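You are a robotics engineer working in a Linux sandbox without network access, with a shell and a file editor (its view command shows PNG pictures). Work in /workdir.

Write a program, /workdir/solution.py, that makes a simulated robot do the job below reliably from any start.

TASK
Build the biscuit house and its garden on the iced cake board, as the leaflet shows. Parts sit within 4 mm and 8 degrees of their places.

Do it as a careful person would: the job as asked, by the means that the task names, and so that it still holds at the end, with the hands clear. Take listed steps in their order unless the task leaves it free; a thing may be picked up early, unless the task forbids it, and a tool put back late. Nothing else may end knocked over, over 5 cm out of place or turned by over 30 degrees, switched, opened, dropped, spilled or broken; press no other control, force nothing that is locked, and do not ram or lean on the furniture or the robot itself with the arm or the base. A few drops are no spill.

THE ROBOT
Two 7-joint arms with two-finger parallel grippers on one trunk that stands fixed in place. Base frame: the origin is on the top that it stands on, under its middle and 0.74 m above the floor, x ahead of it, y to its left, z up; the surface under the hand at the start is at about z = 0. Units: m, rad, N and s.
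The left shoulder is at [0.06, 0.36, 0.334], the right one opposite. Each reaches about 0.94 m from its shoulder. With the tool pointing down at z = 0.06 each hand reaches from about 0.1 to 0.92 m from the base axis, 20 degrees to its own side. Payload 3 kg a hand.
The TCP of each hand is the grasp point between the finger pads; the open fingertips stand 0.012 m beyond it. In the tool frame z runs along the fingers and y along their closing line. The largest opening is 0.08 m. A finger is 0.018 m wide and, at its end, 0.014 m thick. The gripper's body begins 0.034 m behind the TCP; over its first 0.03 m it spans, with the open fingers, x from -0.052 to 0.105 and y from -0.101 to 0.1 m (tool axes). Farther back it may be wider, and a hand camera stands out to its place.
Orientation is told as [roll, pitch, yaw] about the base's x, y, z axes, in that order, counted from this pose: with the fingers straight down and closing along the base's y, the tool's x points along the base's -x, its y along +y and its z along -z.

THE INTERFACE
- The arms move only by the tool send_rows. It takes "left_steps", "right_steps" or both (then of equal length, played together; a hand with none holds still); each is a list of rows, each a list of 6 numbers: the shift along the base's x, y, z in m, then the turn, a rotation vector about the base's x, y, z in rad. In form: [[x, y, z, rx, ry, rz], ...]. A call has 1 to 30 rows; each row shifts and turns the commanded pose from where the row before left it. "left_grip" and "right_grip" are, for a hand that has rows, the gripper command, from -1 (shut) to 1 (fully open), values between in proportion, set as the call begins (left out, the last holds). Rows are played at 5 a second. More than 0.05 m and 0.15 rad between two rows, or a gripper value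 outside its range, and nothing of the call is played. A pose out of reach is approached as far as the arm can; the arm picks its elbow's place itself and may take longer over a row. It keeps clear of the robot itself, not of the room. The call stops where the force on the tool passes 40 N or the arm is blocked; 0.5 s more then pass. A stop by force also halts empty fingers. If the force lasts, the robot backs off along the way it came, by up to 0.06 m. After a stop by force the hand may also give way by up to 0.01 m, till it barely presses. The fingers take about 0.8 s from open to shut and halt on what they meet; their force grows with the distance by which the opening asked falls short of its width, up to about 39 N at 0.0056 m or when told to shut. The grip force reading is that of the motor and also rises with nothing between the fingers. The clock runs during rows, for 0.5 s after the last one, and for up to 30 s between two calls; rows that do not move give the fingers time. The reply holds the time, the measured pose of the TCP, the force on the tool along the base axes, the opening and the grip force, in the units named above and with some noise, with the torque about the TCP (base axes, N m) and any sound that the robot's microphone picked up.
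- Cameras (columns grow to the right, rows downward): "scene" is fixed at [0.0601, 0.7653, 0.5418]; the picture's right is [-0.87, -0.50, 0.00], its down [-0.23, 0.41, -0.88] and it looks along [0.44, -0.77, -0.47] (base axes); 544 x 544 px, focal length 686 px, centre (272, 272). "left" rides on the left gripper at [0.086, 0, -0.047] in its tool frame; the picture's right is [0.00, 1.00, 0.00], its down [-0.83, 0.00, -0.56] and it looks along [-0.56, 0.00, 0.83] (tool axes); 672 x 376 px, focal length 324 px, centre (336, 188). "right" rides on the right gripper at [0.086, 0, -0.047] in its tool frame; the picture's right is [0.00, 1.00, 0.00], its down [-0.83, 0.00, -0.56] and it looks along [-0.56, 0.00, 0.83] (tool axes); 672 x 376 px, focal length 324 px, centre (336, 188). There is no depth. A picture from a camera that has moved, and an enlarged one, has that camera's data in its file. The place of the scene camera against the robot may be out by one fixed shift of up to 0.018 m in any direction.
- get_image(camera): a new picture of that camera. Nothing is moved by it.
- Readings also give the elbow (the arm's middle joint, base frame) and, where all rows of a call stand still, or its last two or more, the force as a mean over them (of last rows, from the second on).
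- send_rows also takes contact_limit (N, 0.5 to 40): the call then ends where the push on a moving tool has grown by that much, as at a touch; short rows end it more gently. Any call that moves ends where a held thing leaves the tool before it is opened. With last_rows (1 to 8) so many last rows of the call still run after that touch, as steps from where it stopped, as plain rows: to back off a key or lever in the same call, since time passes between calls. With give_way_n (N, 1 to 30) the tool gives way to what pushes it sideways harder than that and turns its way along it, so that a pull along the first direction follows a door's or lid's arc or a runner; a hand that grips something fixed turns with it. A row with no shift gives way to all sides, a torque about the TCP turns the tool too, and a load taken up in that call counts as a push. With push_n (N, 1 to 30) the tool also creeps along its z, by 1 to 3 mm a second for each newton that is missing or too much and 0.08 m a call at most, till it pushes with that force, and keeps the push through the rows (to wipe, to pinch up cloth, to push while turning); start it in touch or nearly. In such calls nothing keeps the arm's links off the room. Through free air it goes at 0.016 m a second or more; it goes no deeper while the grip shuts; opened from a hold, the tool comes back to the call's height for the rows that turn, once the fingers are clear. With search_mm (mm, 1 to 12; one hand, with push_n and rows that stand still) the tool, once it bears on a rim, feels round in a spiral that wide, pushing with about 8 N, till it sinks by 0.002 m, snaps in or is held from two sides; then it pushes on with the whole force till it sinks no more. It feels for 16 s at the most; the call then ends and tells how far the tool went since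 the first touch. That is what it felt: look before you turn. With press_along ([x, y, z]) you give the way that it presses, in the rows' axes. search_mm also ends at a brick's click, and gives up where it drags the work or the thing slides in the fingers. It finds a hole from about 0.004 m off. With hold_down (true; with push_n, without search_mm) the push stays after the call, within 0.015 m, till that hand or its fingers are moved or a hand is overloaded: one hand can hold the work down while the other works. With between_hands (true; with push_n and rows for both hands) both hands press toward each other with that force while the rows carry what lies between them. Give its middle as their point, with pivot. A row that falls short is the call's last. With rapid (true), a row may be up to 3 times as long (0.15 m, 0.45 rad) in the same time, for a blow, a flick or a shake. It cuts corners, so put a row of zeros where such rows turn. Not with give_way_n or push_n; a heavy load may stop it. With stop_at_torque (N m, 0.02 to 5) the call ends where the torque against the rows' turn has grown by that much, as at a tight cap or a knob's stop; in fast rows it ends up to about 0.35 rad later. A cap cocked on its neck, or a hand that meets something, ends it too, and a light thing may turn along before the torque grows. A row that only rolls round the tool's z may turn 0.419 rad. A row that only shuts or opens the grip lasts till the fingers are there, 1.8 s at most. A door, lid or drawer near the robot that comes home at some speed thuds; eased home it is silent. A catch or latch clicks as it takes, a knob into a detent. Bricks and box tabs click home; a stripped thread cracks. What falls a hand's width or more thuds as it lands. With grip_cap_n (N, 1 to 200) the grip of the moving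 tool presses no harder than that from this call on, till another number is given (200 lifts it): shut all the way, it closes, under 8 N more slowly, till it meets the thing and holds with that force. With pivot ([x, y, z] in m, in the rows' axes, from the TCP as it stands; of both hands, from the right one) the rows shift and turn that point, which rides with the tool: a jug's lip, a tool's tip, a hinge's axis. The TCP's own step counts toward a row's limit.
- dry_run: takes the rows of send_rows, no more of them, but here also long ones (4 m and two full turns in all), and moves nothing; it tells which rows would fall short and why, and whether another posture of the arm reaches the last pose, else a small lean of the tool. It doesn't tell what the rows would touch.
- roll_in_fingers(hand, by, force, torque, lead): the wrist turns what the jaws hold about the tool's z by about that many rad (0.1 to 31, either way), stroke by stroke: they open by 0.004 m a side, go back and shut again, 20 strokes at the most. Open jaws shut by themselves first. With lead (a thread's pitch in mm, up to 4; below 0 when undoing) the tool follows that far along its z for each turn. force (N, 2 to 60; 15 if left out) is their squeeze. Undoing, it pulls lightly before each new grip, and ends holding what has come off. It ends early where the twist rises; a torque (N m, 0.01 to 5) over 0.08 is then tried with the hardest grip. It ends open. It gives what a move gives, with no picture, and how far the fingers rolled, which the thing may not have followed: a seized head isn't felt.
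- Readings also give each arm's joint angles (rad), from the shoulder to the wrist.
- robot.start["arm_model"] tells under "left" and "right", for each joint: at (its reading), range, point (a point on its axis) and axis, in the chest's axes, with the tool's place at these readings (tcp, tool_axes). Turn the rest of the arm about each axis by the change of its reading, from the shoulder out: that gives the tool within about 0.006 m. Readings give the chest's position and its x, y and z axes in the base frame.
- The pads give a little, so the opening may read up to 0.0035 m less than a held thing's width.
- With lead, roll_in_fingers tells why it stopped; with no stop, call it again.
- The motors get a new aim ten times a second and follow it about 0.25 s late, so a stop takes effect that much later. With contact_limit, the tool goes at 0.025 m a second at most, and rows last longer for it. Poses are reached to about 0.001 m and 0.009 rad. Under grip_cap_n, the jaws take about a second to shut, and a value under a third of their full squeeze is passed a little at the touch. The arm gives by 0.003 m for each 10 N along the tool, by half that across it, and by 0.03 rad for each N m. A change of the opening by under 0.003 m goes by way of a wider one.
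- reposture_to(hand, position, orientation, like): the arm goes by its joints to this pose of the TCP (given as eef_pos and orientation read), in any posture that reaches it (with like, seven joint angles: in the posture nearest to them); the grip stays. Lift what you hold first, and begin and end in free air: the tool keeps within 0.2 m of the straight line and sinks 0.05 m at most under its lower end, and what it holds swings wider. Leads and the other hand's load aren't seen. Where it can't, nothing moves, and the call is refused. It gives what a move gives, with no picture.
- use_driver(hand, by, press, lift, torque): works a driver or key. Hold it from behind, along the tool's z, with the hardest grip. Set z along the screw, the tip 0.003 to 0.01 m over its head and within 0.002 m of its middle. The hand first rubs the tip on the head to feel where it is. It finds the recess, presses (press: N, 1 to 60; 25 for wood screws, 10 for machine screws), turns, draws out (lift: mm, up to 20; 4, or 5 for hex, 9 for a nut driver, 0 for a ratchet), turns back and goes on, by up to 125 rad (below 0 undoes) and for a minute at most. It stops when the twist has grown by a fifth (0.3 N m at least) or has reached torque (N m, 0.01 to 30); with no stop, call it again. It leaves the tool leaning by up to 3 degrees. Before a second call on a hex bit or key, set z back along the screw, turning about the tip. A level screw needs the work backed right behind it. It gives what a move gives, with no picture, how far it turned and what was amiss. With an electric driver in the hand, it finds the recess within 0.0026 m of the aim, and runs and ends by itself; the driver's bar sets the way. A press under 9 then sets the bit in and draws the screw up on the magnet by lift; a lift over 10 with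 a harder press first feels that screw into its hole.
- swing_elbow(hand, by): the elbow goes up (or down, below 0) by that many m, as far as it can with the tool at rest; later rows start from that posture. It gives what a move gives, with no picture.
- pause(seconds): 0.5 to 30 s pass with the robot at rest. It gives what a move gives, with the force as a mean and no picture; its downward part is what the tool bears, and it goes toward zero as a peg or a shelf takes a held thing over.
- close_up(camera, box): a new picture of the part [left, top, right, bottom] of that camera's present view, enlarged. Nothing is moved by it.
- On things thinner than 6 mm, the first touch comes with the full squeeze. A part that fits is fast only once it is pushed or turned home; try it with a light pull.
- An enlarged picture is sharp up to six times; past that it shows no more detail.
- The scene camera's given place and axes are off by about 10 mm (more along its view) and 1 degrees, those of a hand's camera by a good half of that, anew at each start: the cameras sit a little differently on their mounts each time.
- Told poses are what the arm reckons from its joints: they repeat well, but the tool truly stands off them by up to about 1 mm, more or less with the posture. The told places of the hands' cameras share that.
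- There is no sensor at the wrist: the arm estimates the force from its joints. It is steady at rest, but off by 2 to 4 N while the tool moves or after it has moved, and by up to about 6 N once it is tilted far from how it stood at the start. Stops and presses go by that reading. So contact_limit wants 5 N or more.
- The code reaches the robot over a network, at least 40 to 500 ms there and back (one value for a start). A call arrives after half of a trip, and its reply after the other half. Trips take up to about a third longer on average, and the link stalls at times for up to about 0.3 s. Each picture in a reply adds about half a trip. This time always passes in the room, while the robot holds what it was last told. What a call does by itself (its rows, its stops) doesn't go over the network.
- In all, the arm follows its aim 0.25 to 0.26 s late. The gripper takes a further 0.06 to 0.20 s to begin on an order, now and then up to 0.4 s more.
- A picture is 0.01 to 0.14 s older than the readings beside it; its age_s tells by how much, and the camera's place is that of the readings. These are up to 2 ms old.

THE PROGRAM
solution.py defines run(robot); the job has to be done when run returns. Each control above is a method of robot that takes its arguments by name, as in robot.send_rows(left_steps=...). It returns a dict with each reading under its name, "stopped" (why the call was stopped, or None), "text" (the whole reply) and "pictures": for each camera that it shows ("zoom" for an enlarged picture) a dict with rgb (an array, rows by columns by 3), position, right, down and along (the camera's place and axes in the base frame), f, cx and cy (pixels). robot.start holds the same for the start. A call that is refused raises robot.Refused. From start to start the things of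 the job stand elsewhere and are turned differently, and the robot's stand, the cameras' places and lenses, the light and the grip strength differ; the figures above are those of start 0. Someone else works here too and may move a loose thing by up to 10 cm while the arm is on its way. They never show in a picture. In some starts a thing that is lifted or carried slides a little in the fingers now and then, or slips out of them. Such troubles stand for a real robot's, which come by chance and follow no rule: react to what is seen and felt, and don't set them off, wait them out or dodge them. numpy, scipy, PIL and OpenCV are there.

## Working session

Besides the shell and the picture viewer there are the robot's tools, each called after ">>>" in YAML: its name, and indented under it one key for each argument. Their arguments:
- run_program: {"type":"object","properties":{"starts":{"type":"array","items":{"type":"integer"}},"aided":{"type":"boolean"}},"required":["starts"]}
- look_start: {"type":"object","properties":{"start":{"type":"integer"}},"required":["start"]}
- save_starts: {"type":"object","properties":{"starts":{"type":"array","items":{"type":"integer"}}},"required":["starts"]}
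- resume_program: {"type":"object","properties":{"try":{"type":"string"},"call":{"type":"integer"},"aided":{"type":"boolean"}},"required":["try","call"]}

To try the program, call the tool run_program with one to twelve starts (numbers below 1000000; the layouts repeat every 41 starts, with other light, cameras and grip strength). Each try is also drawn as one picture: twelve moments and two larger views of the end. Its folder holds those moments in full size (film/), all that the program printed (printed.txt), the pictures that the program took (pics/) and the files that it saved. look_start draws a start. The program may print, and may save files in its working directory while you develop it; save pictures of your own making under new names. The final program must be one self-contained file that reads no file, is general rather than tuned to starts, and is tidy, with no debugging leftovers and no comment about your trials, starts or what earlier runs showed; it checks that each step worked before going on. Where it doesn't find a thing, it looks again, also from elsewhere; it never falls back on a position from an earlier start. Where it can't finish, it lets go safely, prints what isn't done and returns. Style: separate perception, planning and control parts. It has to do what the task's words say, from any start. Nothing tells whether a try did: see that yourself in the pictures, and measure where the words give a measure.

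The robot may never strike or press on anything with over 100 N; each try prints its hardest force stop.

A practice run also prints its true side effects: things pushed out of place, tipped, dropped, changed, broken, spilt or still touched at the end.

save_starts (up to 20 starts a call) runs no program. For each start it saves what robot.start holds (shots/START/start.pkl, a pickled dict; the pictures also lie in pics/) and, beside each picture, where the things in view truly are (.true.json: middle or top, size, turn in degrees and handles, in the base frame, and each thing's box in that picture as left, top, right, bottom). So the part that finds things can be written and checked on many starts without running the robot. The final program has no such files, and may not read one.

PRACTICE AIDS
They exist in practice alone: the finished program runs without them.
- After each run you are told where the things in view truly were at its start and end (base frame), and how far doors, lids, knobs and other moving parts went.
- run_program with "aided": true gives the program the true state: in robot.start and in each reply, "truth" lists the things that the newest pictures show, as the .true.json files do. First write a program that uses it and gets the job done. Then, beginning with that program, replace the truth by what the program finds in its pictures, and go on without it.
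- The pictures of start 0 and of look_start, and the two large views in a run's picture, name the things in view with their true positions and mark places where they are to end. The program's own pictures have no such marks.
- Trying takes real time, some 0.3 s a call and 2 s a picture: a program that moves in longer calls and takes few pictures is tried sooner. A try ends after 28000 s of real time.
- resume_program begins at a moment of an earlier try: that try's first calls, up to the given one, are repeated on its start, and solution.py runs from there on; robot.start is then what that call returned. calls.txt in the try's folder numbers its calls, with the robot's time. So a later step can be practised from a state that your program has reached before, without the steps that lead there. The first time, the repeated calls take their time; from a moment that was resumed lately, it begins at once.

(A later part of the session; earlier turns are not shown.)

```bash
cd /workdir && wc -l src/* && ls runs | tail -20 && cat src/30_see.py
```

```text
   216 src/00_head.py
   190 src/10_kit.py
   153 src/20_robot.py
   558 src/30_see.py
   498 src/40_plan.py
   135 src/50_body.py
   408 src/60_task.py
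  2158 total
021_start8
021_start9
022_start12
022_start15
022_start17
022_start3
023_start21
023_start25
023_start28
023_start35
023_start38
023_start39
023_start7
024_start28
025_start12
025_start15
025_start19
025_start20
025_start23
025_start27
# ======================================================================================
# Perception
# ======================================================================================

# For each colour, the hue (degrees) and the saturation at which it begins, is full, fades and ends.
TINTS = {
    "biscuit": ((17, 21, 31, 35), (0.42, 0.54, 1, 2)),
    "chocolate": ((-8, 2, 21, 25), (0.2, 0.3, 0.72, 0.85)),
    "red": ((-20, -10, 9, 14), (0.48, 0.6, 1, 2)),
    "green": ((80, 100, 150, 165), (0.18, 0.3, 1, 2)),
    "yellow": ((36, 41, 56, 64), (0.58, 0.7, 1, 2)),
    "orange": ((10, 15, 28, 33), (0.66, 0.78, 1, 2)),
    "purple": ((-115, -100, -60, -40), (0.22, 0.36, 1, 2)),
    "mark": ((0, 10, 34, 44), (0.12, 0.24, 1, 2)),
}
PIPING = 2 * MM  # the width of the white lines on the biscuits
WHITE = 170  # the level to which the board's icing is brought in each camera


@dataclass(eq=False)
class Part:
    kind: Kind
    pose: np.ndarray

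    @property
    def middle(self):
        return self.kind.middle(self.pose)

    @property
    def points(self):
        return apply(self.pose, self.kind.probes)

    @property
    def skin(self):
        return apply(self.pose, self.kind.skin)

    @property
    def stands(self):
        """Whether it is a plate on its foot."""
        return self.kind.is_plate and angle(self.pose[:3, 2], Z) < 30 * DEGREE

    def is_at(self, frame, within):
        return np.less(self.kind.offset(self.pose, frame), within).all()


@dataclass(eq=False)
class Lens:
    """What is learnt about an arm's camera: how it truly sits on its mount, and its colour cast."""
    arm: Arm
    mount: np.ndarray = field(default_factory=lambda: np.eye(4))
    gains: np.ndarray = field(default_factory=lambda: np.ones(3))


class World:
    """What is known of the board, the parts and the room."""

    def __init__(self, board):
        self.board = board
        self.parts = []
        self.misgrips = []  # tool poses in which the fingers did not get hold of a part
        self.steps = [[Part(kind, board @ frame) for kind, frame in step] for step in LEAFLET]
        self.places = [place for step in self.steps for place in step]
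        self.slots = [Part(kind, board @ frame) for kind, frame in SLOTS]
        self.fixtures = apply(board, np.vstack([ICING, SLOT_RAILS]))
        self.supports = Boxes(SUPPORTS, board)
        self.furniture = [Boxes(FURNITURE, board), Boxes(LEAFLET_ZONE, board @ LEAFLET_STAND)]
        self.area = Boxes(WORK_AREA, board)

    def cloud(self, *without):
        """Points on all the small things."""
        return np.vstack([self.fixtures] + [part.skin for part in self.parts if part not in without])

    def room(self, points):
        """How far points are from the furniture."""
        return np.min([boxes.distance(points) for boxes in self.furniture], 0)

    def floor(self, points):
        """The height of the board, the tray or the table under points."""
        flat = apply(inverse(self.board), points)[..., None, :2]
        over = (np.abs(flat - self.supports.middle[:, :2]) <= self.supports.half[:, :2]).all(-1)
        tops = self.supports.limits[:, 2, 1]
        return self.board[2, 3] + np.where(over, tops, tops.min()).max(-1)

    def missing(self):
        """A kind for each part whose place is not known."""
        return list((Counter(kind for kind, _ in PLACES) - Counter(part.kind for part in self.parts)).elements())


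class View:
    """One picture of a hand camera. robot_balls stand for what the robot itself hides in it."""

    def __init__(self, picture, lens, posture, robot_balls):
        axes = np.column_stack([picture["right"], picture["down"], picture["along"]])
        self.told = pose(picture["position"], turn(turn_vector(axes)))
        self.focal, self.centre = picture["f"], np.array([picture["cx"], picture["cy"]]) - 0.5
        self.rgb = cv2.GaussianBlur(np.asarray(picture["rgb"], np.float32), (0, 0), 0.7)
        self.size = np.array(self.rgb.shape[1::-1])
        self.lens, self.posture, self.robot_balls = lens, posture, robot_balls
        self.tints = {}
        self.place()

    def place(self):
        """Reckon where the camera truly was, by what is known of it and its arm now."""
        self.frame = self.lens.arm.error(self.posture) @ self.told @ self.lens.mount
        self.eye = self.frame[:3, 3]

    def project(self, points):
        """The pixels of points, and the size of a pixel at each."""
        local = apply(inverse(self.frame), points)
        scale = np.maximum(local[..., 2], MM) / self.focal
        return local[..., :2] / scale[..., None] + self.centre, scale

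    def rays(self, pixels):
        return balls((pixels - self.centre) / self.focal, 1) @ self.frame[:3, :3].T

    def read(self, image, points):
        """The values of an image at a two-dimensional array of points; 0 outside it."""
        pixels = np.clip(self.project(points)[0], -9, 9999).astype(np.float32)
        return cv2.remap(image, pixels, None, cv2.INTER_LINEAR)

    def tint(self, colour):
        """How well each pixel has this colour, in per cent."""
        if colour == "white" and colour not in self.tints:
            self.tints[colour] = np.uint8(np.interp((self.rgb * self.lens.gains).min(2) / WHITE, (0.35, 1), (0, 100)))
        if colour not in self.tints:
            hue, saturation, value = cv2.split(cv2.cvtColor(self.rgb * np.float32(self.lens.gains), cv2.COLOR_RGB2HSV))
            hues, saturations = TINTS[colour]
            self.tints[colour] = np.uint8(np.interp((hue + 180) % 360 - 180, hues, (0, 100, 100, 0))
                                          * np.interp(saturation, saturations, (0, 1, 1, 0))
                                          * np.interp(saturation * value, (4, 9), (0, 1)))
        return self.tints[colour]

    def shows(self, points, cloud):
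        """Which points are in the picture and not behind the robot or the cloud."""
        pixels = self.project(points)[0]
        inside = ((pixels > 5) & (pixels < self.size - 6)).all(1)
        if inside.any():
            inside[inside] = ~hidden(self.eye, points[inside], np.vstack([self.robot_balls, balls(cloud, 0.7 * GRAIN)]))
        return inside

    def covered(self, blockers):
        """The pixels on which balls appear."""
        pixels, scale = self.project(blockers[:, :3])
        radii = blockers[:, 3] / scale
        near = (scale * self.focal > blockers[:, 3]) & (np.abs(pixels - self.size / 2) < self.size / 2 + radii[:, None]).all(1)
        mask = np.zeros(self.rgb.shape[:2], np.uint8)
        circles = np.round(np.c_[pixels, radii][near]).astype(int)
        small = circles[:, 2] <= 4
        for u, v, r in circles[~small].tolist():
            cv2.circle(mask, (u, v), r, 1, -1)
        circles = circles[small & ((circles[:, :2] >= 0) & (circles[:, :2] < self.size)).all(1)]
        for r in np.unique(circles[:, 2]):
            dots = np.zeros_like(mask)
            dots[tuple(circles[circles[:, 2] == r, 1::-1].T)] = 1
            mask |= cv2.dilate(dots, cv2.getStructuringElement(cv2.MORPH_ELLIPSE, (2 * r + 1,) * 2))
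        return mask > 0


def hidden(eye, points, blockers):
    """Which points have one of the balls between them and the eye."""
    rays, others, radii = points - eye, blockers[:, :3] - eye, blockers[:, 3]
    axis, spans = rays.mean(0), length(others)
    near = angle(others, axis) < angle(rays, axis).max() + np.arcsin(np.minimum(1, radii / spans))
    near &= spans < length(rays).max()
    along = unit(rays) @ others[near].T
    passed = along > np.sqrt(np.maximum(spans[near] ** 2 - radii[near] ** 2, 0))
    return (passed & (along < length(rays)[:, None] - MM)).any(1)


# ---- Fitting a known shape to the edges in pictures -----------------------------------

@dataclass
class Fit:
    pose: np.ndarray
    count: int  # the number of points on the visible outline that lie on an edge of the right colour
    missed: int  # and the number that do not
    roughness: float  # their mean distance from it, from 0 to 1 for those that missed
    doubt: float  # how far a corner may be off

    @property
    def support(self):
        return self.count / max(self.count + self.missed, 1)

    @property
    def good(self):
        return self.support > 0.6 and self.count >= 12

    @property
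    def certain(self):
        return self.good and self.roughness < 0.3 and self.doubt < 1.5 * MM


def slack(shifts_mm, turns_degrees, axes=np.eye(3), lever=np.zeros(3)):
    """How far a pose may be off along and about some axes, as a matrix that scales six unit errors.

    The lever leads from the point that the part would turn about to its middle.
    """
    result = np.kron(np.eye(2), axes) * np.r_[np.ones(3) * shifts_mm * MM, np.ones(3) * turns_degrees * DEGREE]
    result[:3] += np.cross(result[3:].T, lever).T
    return result


def trace(view, colour, points, outward, reach):
    """Seek the border of a colour across an outline.

    Gives how far out it lies at each point, whether it was found, and whether it could have been:
    against a background of the same colour it cannot.
    """
    scale = view.project(points)[1]
    half = int(min(2 * reach / np.median(scale), 160)) + 12
    steps = np.arange(-half, half + 1) / 2
    line = points[:, None] + (scale[:, None] * steps)[..., None] * outward[:, None]
    sideways = (unit(np.cross(outward, points - view.eye)) * scale[:, None])[:, None]
    rgb, tint = (np.mean([view.read(image, line + k * sideways) for k in (-1, 0, 1)], 0)
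                 for image in (view.rgb, view.tint(colour)))
    tint = grey_closing(tint / 100, (1, 1 + 2 * int(PIPING / np.median(scale))))
    slope = length(gaussian_filter1d(rgb, 1.2, axis=1, order=1))
    within = np.roll(maximum_filter1d(tint, 5, axis=1), 4, 1)
    beyond = np.roll(minimum_filter1d(tint, 5, axis=1), -5, 1)
    contrast = np.clip(within - beyond, 0, 1)
    peak = (slope >= np.roll(slope, 1, 1)) & (slope > np.roll(slope, -1, 1)) & (np.abs(steps) < steps[-1] - 4)
    score = peak * (contrast > 0.3) * (slope > 0.8) * contrast * np.sqrt(slope) / (1 + (steps / steps[-1]) ** 2)
    row, best = np.arange(len(points)), score.argmax(1)
    before, top, after = (slope[row, best + k] for k in (-1, 0, 1))
    offsets = (steps[best] + 0.25 * (before - after) / np.minimum(before - 2 * top + after, -1e-6)) * scale
    return offsets, score[row, best] > 0, beyond[:, half] < 0.5


def borders(view, kind, frame, reach, cloud):
    """The visible outline of a part: points, outward directions, and what trace finds there."""
    result = [(np.zeros((0, 3)), np.zeros((0, 3)), np.zeros(0), np.zeros(0, bool), np.zeros(0, bool))]
    for colour, solid in kind.coats.items():
        points, outward = solid.outline(apply(inverse(frame), view.eye))
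        points, outward = apply(frame, points), outward @ frame[:3, :3].T
        rest = [apply(frame, other.skin) for other in kind.coats.values() if other is not solid]
        seen = view.shows(points, np.vstack([cloud] + rest))
        if seen.any():
            result.append((points[seen], outward[seen]) + trace(view, colour, points[seen], outward[seen], reach))
    return tuple(map(np.concatenate, zip(*result)))


def fit_outline(kind, guess, leeway, views, cloud, reaches=(5, 3, 2, 1.5), start=None):
    """Move a part from its guessed pose, within a leeway made by slack, onto its edges in the views.

    Each view may be shifted a little against the others, and may show the part a little swollen or shrunk.
    """
    stiffness = block_diag(np.linalg.inv(leeway @ leeway.T), np.eye(4 * len(views)) / (0.3 * MM) ** 2)
    frame = guess if start is None else start
    for reach in np.array(reaches) * MM:
        traced = [borders(view, kind, frame, reach + 0.5 * MM, cloud) for view in views]
        points, outward, offsets, found, telling = map(np.concatenate, zip(*traced))
        middle = kind.middle(frame)
        rates = np.c_[outward, np.cross(points - middle, outward), block_diag(*(balls(one[1], 1) for one in traced))]
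        drift = np.r_[middle - kind.middle(guess), difference(guess, frame)[3:], np.zeros(4 * len(views))]
        step = np.zeros(len(drift))
        for width in (2, 1, 0.6, 0.4, 0.3, 0.3):
            weighted = rates.T * found / (1 + ((rates @ step - offsets) / (width * reach)) ** 2) / MM ** 2
            spread = np.linalg.inv(weighted @ rates + stiffness)
            step = spread @ (weighted @ offsets - stiffness @ drift)
        frame = shifted(about(middle, step[3:6]) @ frame, step[:3])
    misses = np.where(found, np.minimum(np.abs(rates @ step - offsets) / reach, 1), 1)
    on_edge = misses < 1
    counted = on_edge | telling
    extremes = kind.solid.vertices * (Z if kind.is_round else 1)
    levers = np.cross((apply(frame, extremes) - middle)[:, None], np.eye(3))
    corners = np.concatenate([np.broadcast_to(np.eye(3), levers.shape), levers], 2)
    doubt = np.sqrt(np.einsum("nij,jk,nik->n", corners, spread[:6, :6], corners).max())
    return Fit(frame, on_edge.sum(), (telling & ~on_edge).sum(), misses[counted].mean() if counted.any() else 1, doubt)


# ---- The board and the cameras --------------------------------------------------------

def levelled(board):
    return pose((*board[:2, 3], BOARD_HEIGHT), turn(Z * np.arctan2(board[1, 0], board[0, 0])))


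def match_board(view, yaws):
    """The board's rough pose, from a likeness of it slid over the picture as laid flat, and how alike they are."""
    cell, half = 2.5 * MM, 84
    ray = view.rays(view.centre[None])[0]
    ahead = view.eye + ray * (BOARD_HEIGHT - view.eye[2]) / ray[2]
    ground = ahead + np.insert(np.mgrid[-200:200, -200:200].transpose(1, 2, 0) * cell, 2, 0, 2)
    valid = view.read(np.float32(~view.covered(view.robot_balls)), ground)
    flat = np.log(view.read(view.rgb.min(2), ground) + 10)

    def detail(image, weight):
        fine, coarse = (cv2.GaussianBlur(image * weight, (0, 0), s) / (cv2.GaussianBlur(weight, (0, 0), s) + 1e-3)
                        for s in (1.2, 8))
        return np.clip(fine - coarse, -0.4, 0.4) * weight

    flat, matches = detail(flat, np.float32(valid > 0.99)), []
    sheet = np.array([(-116, -156, 0), (116, -156, 0), (116, 156, 0), (-116, 156, 0)]) * MM
    for yaw in yaws:
        axes = turn(Z * yaw)
        likeness = np.zeros((2 * half + 1,) * 2, np.float32)
        for polygon, shade in [(sheet, 1)] + [(strip, -0.3) for strip in MARKS.strips]:
            cv2.fillConvexPoly(likeness, np.int32(((polygon @ axes.T)[:, 1::-1] / cell + half) * 16), shade, shift=4)
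        scores = cv2.matchTemplate(flat, detail(likeness, np.ones_like(likeness)), cv2.TM_CCORR)
        row, column = np.unravel_index(scores.argmax(), scores.shape)
        matches.append((scores.max(), pose(ground[row + half, column + half], axes)))
    return max(matches, key=lambda match: match[0])[1]


def see_board(view, yaws):
    """Fit the board in one view; also sets the camera's colour gains from its white icing."""
    rough = match_board(view, yaws)
    sheet = apply(rough, np.insert(np.mgrid[-0.1:0.1:20j, -0.14:0.14:20j].reshape(2, -1).T, 2, 0, 1))
    sheet = sheet[view.shows(sheet, np.zeros((0, 3)))]
    if len(sheet) > 50:
        white = np.median(view.read(view.rgb, sheet[None])[0], 0)
        view.lens.gains = WHITE / white
    return fit_outline(BOARD, rough, slack(8, (1, 1, 4)), [view], apply(rough, ICING), (7, 5, 3, 2, 1.2, 1.2))


def calibrate(sightings):
    """From the board's pose in each of several views, learn the mounts and the joints; gives its true pose."""
    board, lenses, lines = levelled(next(iter(sightings.values()))), list({view.lens: 0 for view in sightings}), []
    for view, seen in sightings.items():
        points, outward, offsets, found, _ = borders(view, BOARD, seen, 1.2 * MM, apply(seen, ICING))
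        normals = unit(outward + unit(view.eye - points) * (offsets / length(view.eye - points))[:, None])
        lines.append((view, apply(inverse(seen), points[found]), normals[found] @ view.frame[:3, :3]))
    # The unknowns and their usual sizes: the board's place and turn; each mount and its joints; each view's own error.
    sizes = np.r_[0.05, 0.05, 0.0002, 0.1, np.tile([0.005] * 3 + [0.01] * 3 + [0.0015] * 7, len(lenses)),
                  np.tile([0.0001] * 3 + [0.0003] * 4, len(lines))]
    start, values = board, np.zeros(len(sizes))
    for width in np.geomspace(20, 0.3, 10) * MM:
        shared, own, gaps = [], [], []
        for (view, points, normals), error in zip(lines, values[-7 * len(lines):].reshape(-1, 7)):
            points, normals = apply(board, points), normals @ view.frame[:3, :3].T
            axes, pivots = view.lens.arm.joints(view.lens.arm.motions(view.posture)[0])
            by_mount = -np.c_[normals @ view.frame[:3, :3], np.cross(points - view.eye, normals) @ view.frame[:3, :3]]
            by_joints = -(np.cross(axes, points[:, None] - pivots) * normals[:, None]).sum(2)
            shared.append(np.hstack([normals, np.cross(points - board[:3, 3], normals)[:, 2:]]
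                                    + [np.c_[by_mount, by_joints] * (lens is view.lens) for lens in lenses]))
            own.append(balls(by_mount, 1))
            gaps.append(((points - view.eye) * normals).sum(1) + own[-1] @ error)
        rates, gaps = np.c_[np.vstack(shared), block_diag(*own)], np.concatenate(gaps)
        weighted = rates.T / (1 + (gaps / width) ** 2) / (0.3 * MM) ** 2
        values -= np.linalg.solve(weighted @ rates + np.diag(sizes ** -2), weighted @ gaps + values / sizes ** 2)
        board = shifted(start @ pose(axes=turn(Z * values[3])), values[:3])
        for lens, learnt in zip(lenses, values[4:-7 * len(lines)].reshape(-1, 13)):
            lens.mount, lens.arm.offsets = pose(learnt[:3], turn(learnt[3:6])), learnt[6:].copy()
        for view in sightings:
            view.place()
    return board


def recalibrate(views, board):
    """Calibrate with every view that shows some of the marks near where they are expected."""
    fits = {view: fit_outline(BOARD, board, slack(3, 1), [view], apply(board, ICING), (4, 3, 2, 1.2)) for view in views}
    board = calibrate({view: fit.pose for view, fit in fits.items() if fit.support > 0.8 and fit.count > 25})
    for view in views:
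        view.place()
    return board


# ---- Finding parts --------------------------------------------------------------------

class Evidence:
    """Scores poses of a kind by whether they fall on its colour, where nothing known accounts for that."""

    def __init__(self, kind, views, cloud):
        self.kind, self.views, self.fresh, self.gaps, self.excused = kind, views, [], [], []
        self.probes = (kind.probes - kind.solid.middle) * (1 - MM / kind.solid.half)
        for view in views:
            known = view.covered(np.vstack([view.robot_balls, balls(cloud, 0.7 * GRAIN)]))
            fresh = np.uint8((view.tint(kind.colour) > 40) & ~known)
            fresh = cv2.morphologyEx(fresh, cv2.MORPH_OPEN, np.ones((2, 2), np.uint8))
            piping = np.ones((1 + 2 * round(view.focal / 110),) * 2, np.uint8)
            fresh = cv2.morphologyEx(fresh, cv2.MORPH_CLOSE, piping)
            others = np.max([view.tint(colour) for colour in {*TINTS, *kind.coats} - {"mark"}], 0) > 60
            self.fresh.append(np.argwhere(fresh)[:, ::-1])
            self.gaps.append(np.float16(cv2.distanceTransform(1 - fresh, cv2.DIST_L2, 3).clip(0, 999)))
            self.excused.append(np.float16(np.where(known, 0, np.where(others, -0.3, -1))))

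    def score(self, middles, axes, blur):
        """Summed over the views: 1 if all of the part is on fresh colour, down to -1 if blur away from it.

        A plate counts for less where it is seen edge on.
        """
        points = middles[:, None] + self.probes @ axes.transpose(0, 2, 1)
        total = np.zeros(len(middles))
        for view, gaps, excused in zip(self.views, self.gaps, self.excused):
            pixels, scale = view.project(points)
            inside = ((pixels >= 0) & (pixels <= view.size - 1)).all(2)
            column, row = np.int32(pixels[inside] + 0.5).T
            marks = np.zeros(inside.shape)
            marks[inside] = np.maximum(1 - 2 * gaps[row, column] * scale[inside] / blur, excused[row, column])
            facing = np.abs((unit(middles - view.eye) * axes[..., 1]).sum(1)) if self.kind.is_plate else 1
            total += marks.mean(1) * (0.25 + 0.75 * facing)
        return total

    def climb(self, middles, axes, leeway, allowed=lambda middles, axes: True):
        """Improve many guesses side by side by ever smaller random steps; gives the best pose."""
        for size, blur, keep in zip(np.geomspace(1, 0.1, 20), np.geomspace(14, 3, 20), np.geomspace(32, 4, 20)):
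            best = np.argsort(-self.score(middles, axes, blur * MM))[:int(keep)]
            steps = RANDOM.normal(size=(len(best), 14, 6)) * (RANDOM.random((len(best), 14, 6)) < 0.6) @ leeway.T * size
            steps[:, 0] = 0
            middles = (middles[best, None] + steps[..., :3]).reshape(-1, 3)
            axes = turn(steps[..., 3:].reshape(-1, 3)) @ np.repeat(axes[best], 14, 0)
            scores = np.where(allowed(middles, axes), self.score(middles, axes, blur * MM), -99).reshape(-1, 14)
            winners = (np.arange(len(best)) * 14 + scores.argmax(1))[np.argsort(-scores.max(1))]
            middles, axes = middles[winners], axes[winners]
        return pose(middles[0] - axes[0] @ self.kind.solid.middle, axes[0])

    def guesses(self, world):
        """Middles and axes of random resting poses that each put a point of the part on a fresh pixel.

        Some of them are tilted or raised, as on top of something.
        """
        corners = self.kind.solid.vertices - self.kind.solid.middle
        result = [(np.zeros((0, 3)), np.zeros((0, 3, 3)))]
        for view, pixels in zip(self.views, self.fresh):
            count = min(3500, 3 * len(pixels))
            if count:
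                axes = resting_axes(self.kind, RANDOM.integers(len(self.kind.rests), size=count), RANDOM.uniform(0, 360, count))
                odd = RANDOM.normal(size=(count, 4)) * (RANDOM.random((count, 1)) < 0.3)
                axes = axes @ turn(odd[:, :3] * (0.5, 0.3, 0.2))
                rays = view.rays(RANDOM.choice(pixels, count))
                arms = (axes @ RANDOM.choice(self.probes, count)[..., None])[..., 0]
                heights = arms[:, 2] - (axes[:, 2] @ corners.T).min(1) + 0.02 * odd[:, 3] ** 2
                middles = np.tile(world.board[:3, 3], (count, 1))
                for _ in range(2):
                    spans = (world.floor(middles) + heights - view.eye[2]) / np.minimum(rays[:, 2], -0.01)
                    middles = view.eye + spans[:, None] * rays - arms
                result.append((middles, axes))
        return map(np.concatenate, zip(*result))


def resting_axes(kind, rests, yaws):
    return Rotation.from_euler("xyz", np.c_[np.array(kind.rests)[rests], yaws], degrees=True).as_matrix()


def ways_to_lie(kind, guess):
    """The axes of the resting poses that look much like a guessed pose."""
    if kind.is_round:
        ways = [(rest, yaw) for rest, (tip, _) in enumerate(kind.rests) for yaw in range(0, 360, 60 if tip % 180 else 360)]
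        return resting_axes(kind, *np.array(ways).T)
    ups, result = resting_axes(kind, np.arange(len(kind.rests)), np.zeros(len(kind.rests)))[:, 2], []
    for quarter, up in itertools.product(Rotation.create_group("O").as_matrix(), ups):
        axes = guess[:3, :3] @ quarter
        if angle(axes @ up, Z) < 60 * DEGREE:
            level = pose(axes=turn(unit(np.cross(axes @ up, Z)) * angle(axes @ up, Z)) @ axes)
            if all(kind.offset(level, pose(axes=other))[1] > 10 * DEGREE for other in result):
                result.append(level[:3, :3])
    return result


def fit_fallen(kind, guess, views, cloud):
    """Fit a plate that is in about the guessed plane, however it is turned in that."""
    starts = [guess @ about(kind.probes.mean(0), spin * DEGREE * Y) for spin in range(0, 360, 20)]
    for reaches in ((9, 6, 3), (5, 3, 2, 1.5)):
        fits = [fit_outline(kind, start, slack(5, 15), views, cloud, reaches) for start in starts]
        fits.sort(key=lambda fit: fit.count * (fit.roughness - 1))
        starts = [fit.pose for fit in fits[:4]]
    return fits[0]


def fit_resting(kind, guess, views, world, cloud):
    """Fit a loose part: flat on what is under it, unless a tilted pose is clearly better."""
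    if kind.is_plate:
        return fit_fallen(kind, guess, views, cloud)
    middle, corners = kind.middle(guess), kind.solid.vertices - kind.solid.middle
    leeway, fits = slack((5, 5, 0.3), (0.3, 0.3, 40 if kind.is_round else 12)), []
    for axes in ways_to_lie(kind, guess):
        drop = middle[2] + (corners @ axes[2]).min() - world.floor(middle)
        fits.append(fit_outline(kind, pose(middle - axes @ kind.solid.middle - drop * Z, axes), leeway, views, cloud))
    fits.sort(key=lambda fit: fit.roughness)
    tilted = min((fit_outline(kind, start, slack(5, 15), views, cloud, (7, 5, 3, 2, 1.5))
                  for start in [guess] + [fit.pose for fit in fits[:3]]), key=lambda fit: fit.roughness)
    return tilted if not fits or tilted.roughness < fits[0].roughness - 0.1 else fits[0]


def nearest_views(views, point, count=6):
    """The views that have a point in them, the most detailed first."""
    showing = [view for view in views if view.shows(point[None], np.zeros((0, 3)))[0]]
    return sorted(showing, key=lambda view: view.project(point)[1])[:count]


def search(kind, views, world):
    """Find one more part of a kind anywhere in the views; gives a Fit or None."""
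    cloud = world.cloud()
    evidence, solids = Evidence(kind, views, cloud), cKDTree(cloud)

    def allowed(middles, axes):
        points = middles[:, None] + evidence.probes[:12] @ axes.transpose(0, 2, 1)
        above = (points[..., 2] - world.floor(points)).min(1, initial=0) > -3 * MM
        return above & (world.area.distance(middles) < 0) & (world.room(middles) > 5 * MM)

    middles, axes = evidence.guesses(world)
    scores = np.where(allowed(middles, axes), evidence.score(middles, axes, 14 * MM), -99)
    for _ in range(4):
        if scores.max(initial=0) < 0.5:
            break
        near = (length(middles - middles[scores.argmax()]) < kind.radius) & (scores > -99)
        scores[near] = -99
        guess = evidence.climb(middles[near], axes[near], slack((9, 9, 3), (6, 6, 14)), allowed)
        close = nearest_views(views, kind.middle(guess))
        if len(close) > 1:
            fit = fit_resting(kind, guess, close, world, cloud)
            if fit.good and np.mean(solids.query(apply(fit.pose, kind.probes))[0] < 2.5 * MM) < 0.5:
                return fit
    return None


def leeway_at_rest(part):
    """How a part can be off while it rests: along and leaning if it stands between rails, else on the level."""
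    if part.stands:
        return slack((4, 1, 0.5), (4, 0.7, 1.5), part.pose[:3, :3], part.middle - part.pose[:3, 3])
    return slack((4, 4, 1), (2, 2, 6))


def leeway_in_hand(part, tool):
    """How a held part can be off: it slides and turns between the pads."""
    return slack((2, 0.5, 2), (1.2, 3, 1.2), tool[:3, :3], part.middle - apply(tool, PAD))


def track(kind, guess, leeway, views, cloud):
    """Fit a part that should be near a guessed pose, also if it has slid or tipped somewhat."""
    fit = fit_outline(kind, guess, leeway, views, cloud)
    if fit.support > 0.85:
        return fit
    steps = RANDOM.normal(size=(900, 6)) * RANDOM.uniform(1, 4, (900, 1)) @ leeway.T
    found = Evidence(kind, views, cloud).climb(kind.middle(guess) + steps[:, :3], turn(steps[:, 3:]) @ guess[:3, :3], leeway)
    other = fit_outline(kind, guess, 3 * leeway, views, cloud, start=found)
    return other if other.count * other.support > 1.15 * fit.count * fit.support else fit


def refit(part, views, world):
    """Fit a resting part anew; a loose one may lie some other way than it seemed to."""
    cloud = world.cloud(part)
    if not part.stands and part.middle[2] < world.board[2, 3] + 0.04:
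        return fit_resting(part.kind, part.pose, views, world, cloud)
    return track(part.kind, part.pose, leeway_at_rest(part), views, cloud)


def check_slots(views, world):
    """Add to the world the parts that the views show in the tray's slots."""
    expected = World(world.board)
    expected.parts = expected.slots
    for part in expected.parts:
        close = nearest_views(views, part.middle)
        if close and (fit := refit(part, close, expected)).support > 0.45:
            world.parts.append(Part(part.kind, fit.pose))


def take_stock(views, world):
    """Add to the world the missing parts that the views show, the large ones first."""
    for kind in sorted(world.missing(), key=lambda kind: -len(kind.skin)):
        if fit := search(kind, views, world):
            world.parts.append(Part(kind, fit.pose))


def seems_moved(part, views, world):
    """Whether the views speak against a part's being where it was."""
    close = nearest_views(views, part.middle)
    fit = close and fit_outline(part.kind, part.pose, leeway_at_rest(part), close, world.cloud(part))
    return bool(fit) and (fit.missed >= 12 and not fit.good or not part.is_at(fit.pose, (2.5 * MM, 4 * DEGREE)))
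```

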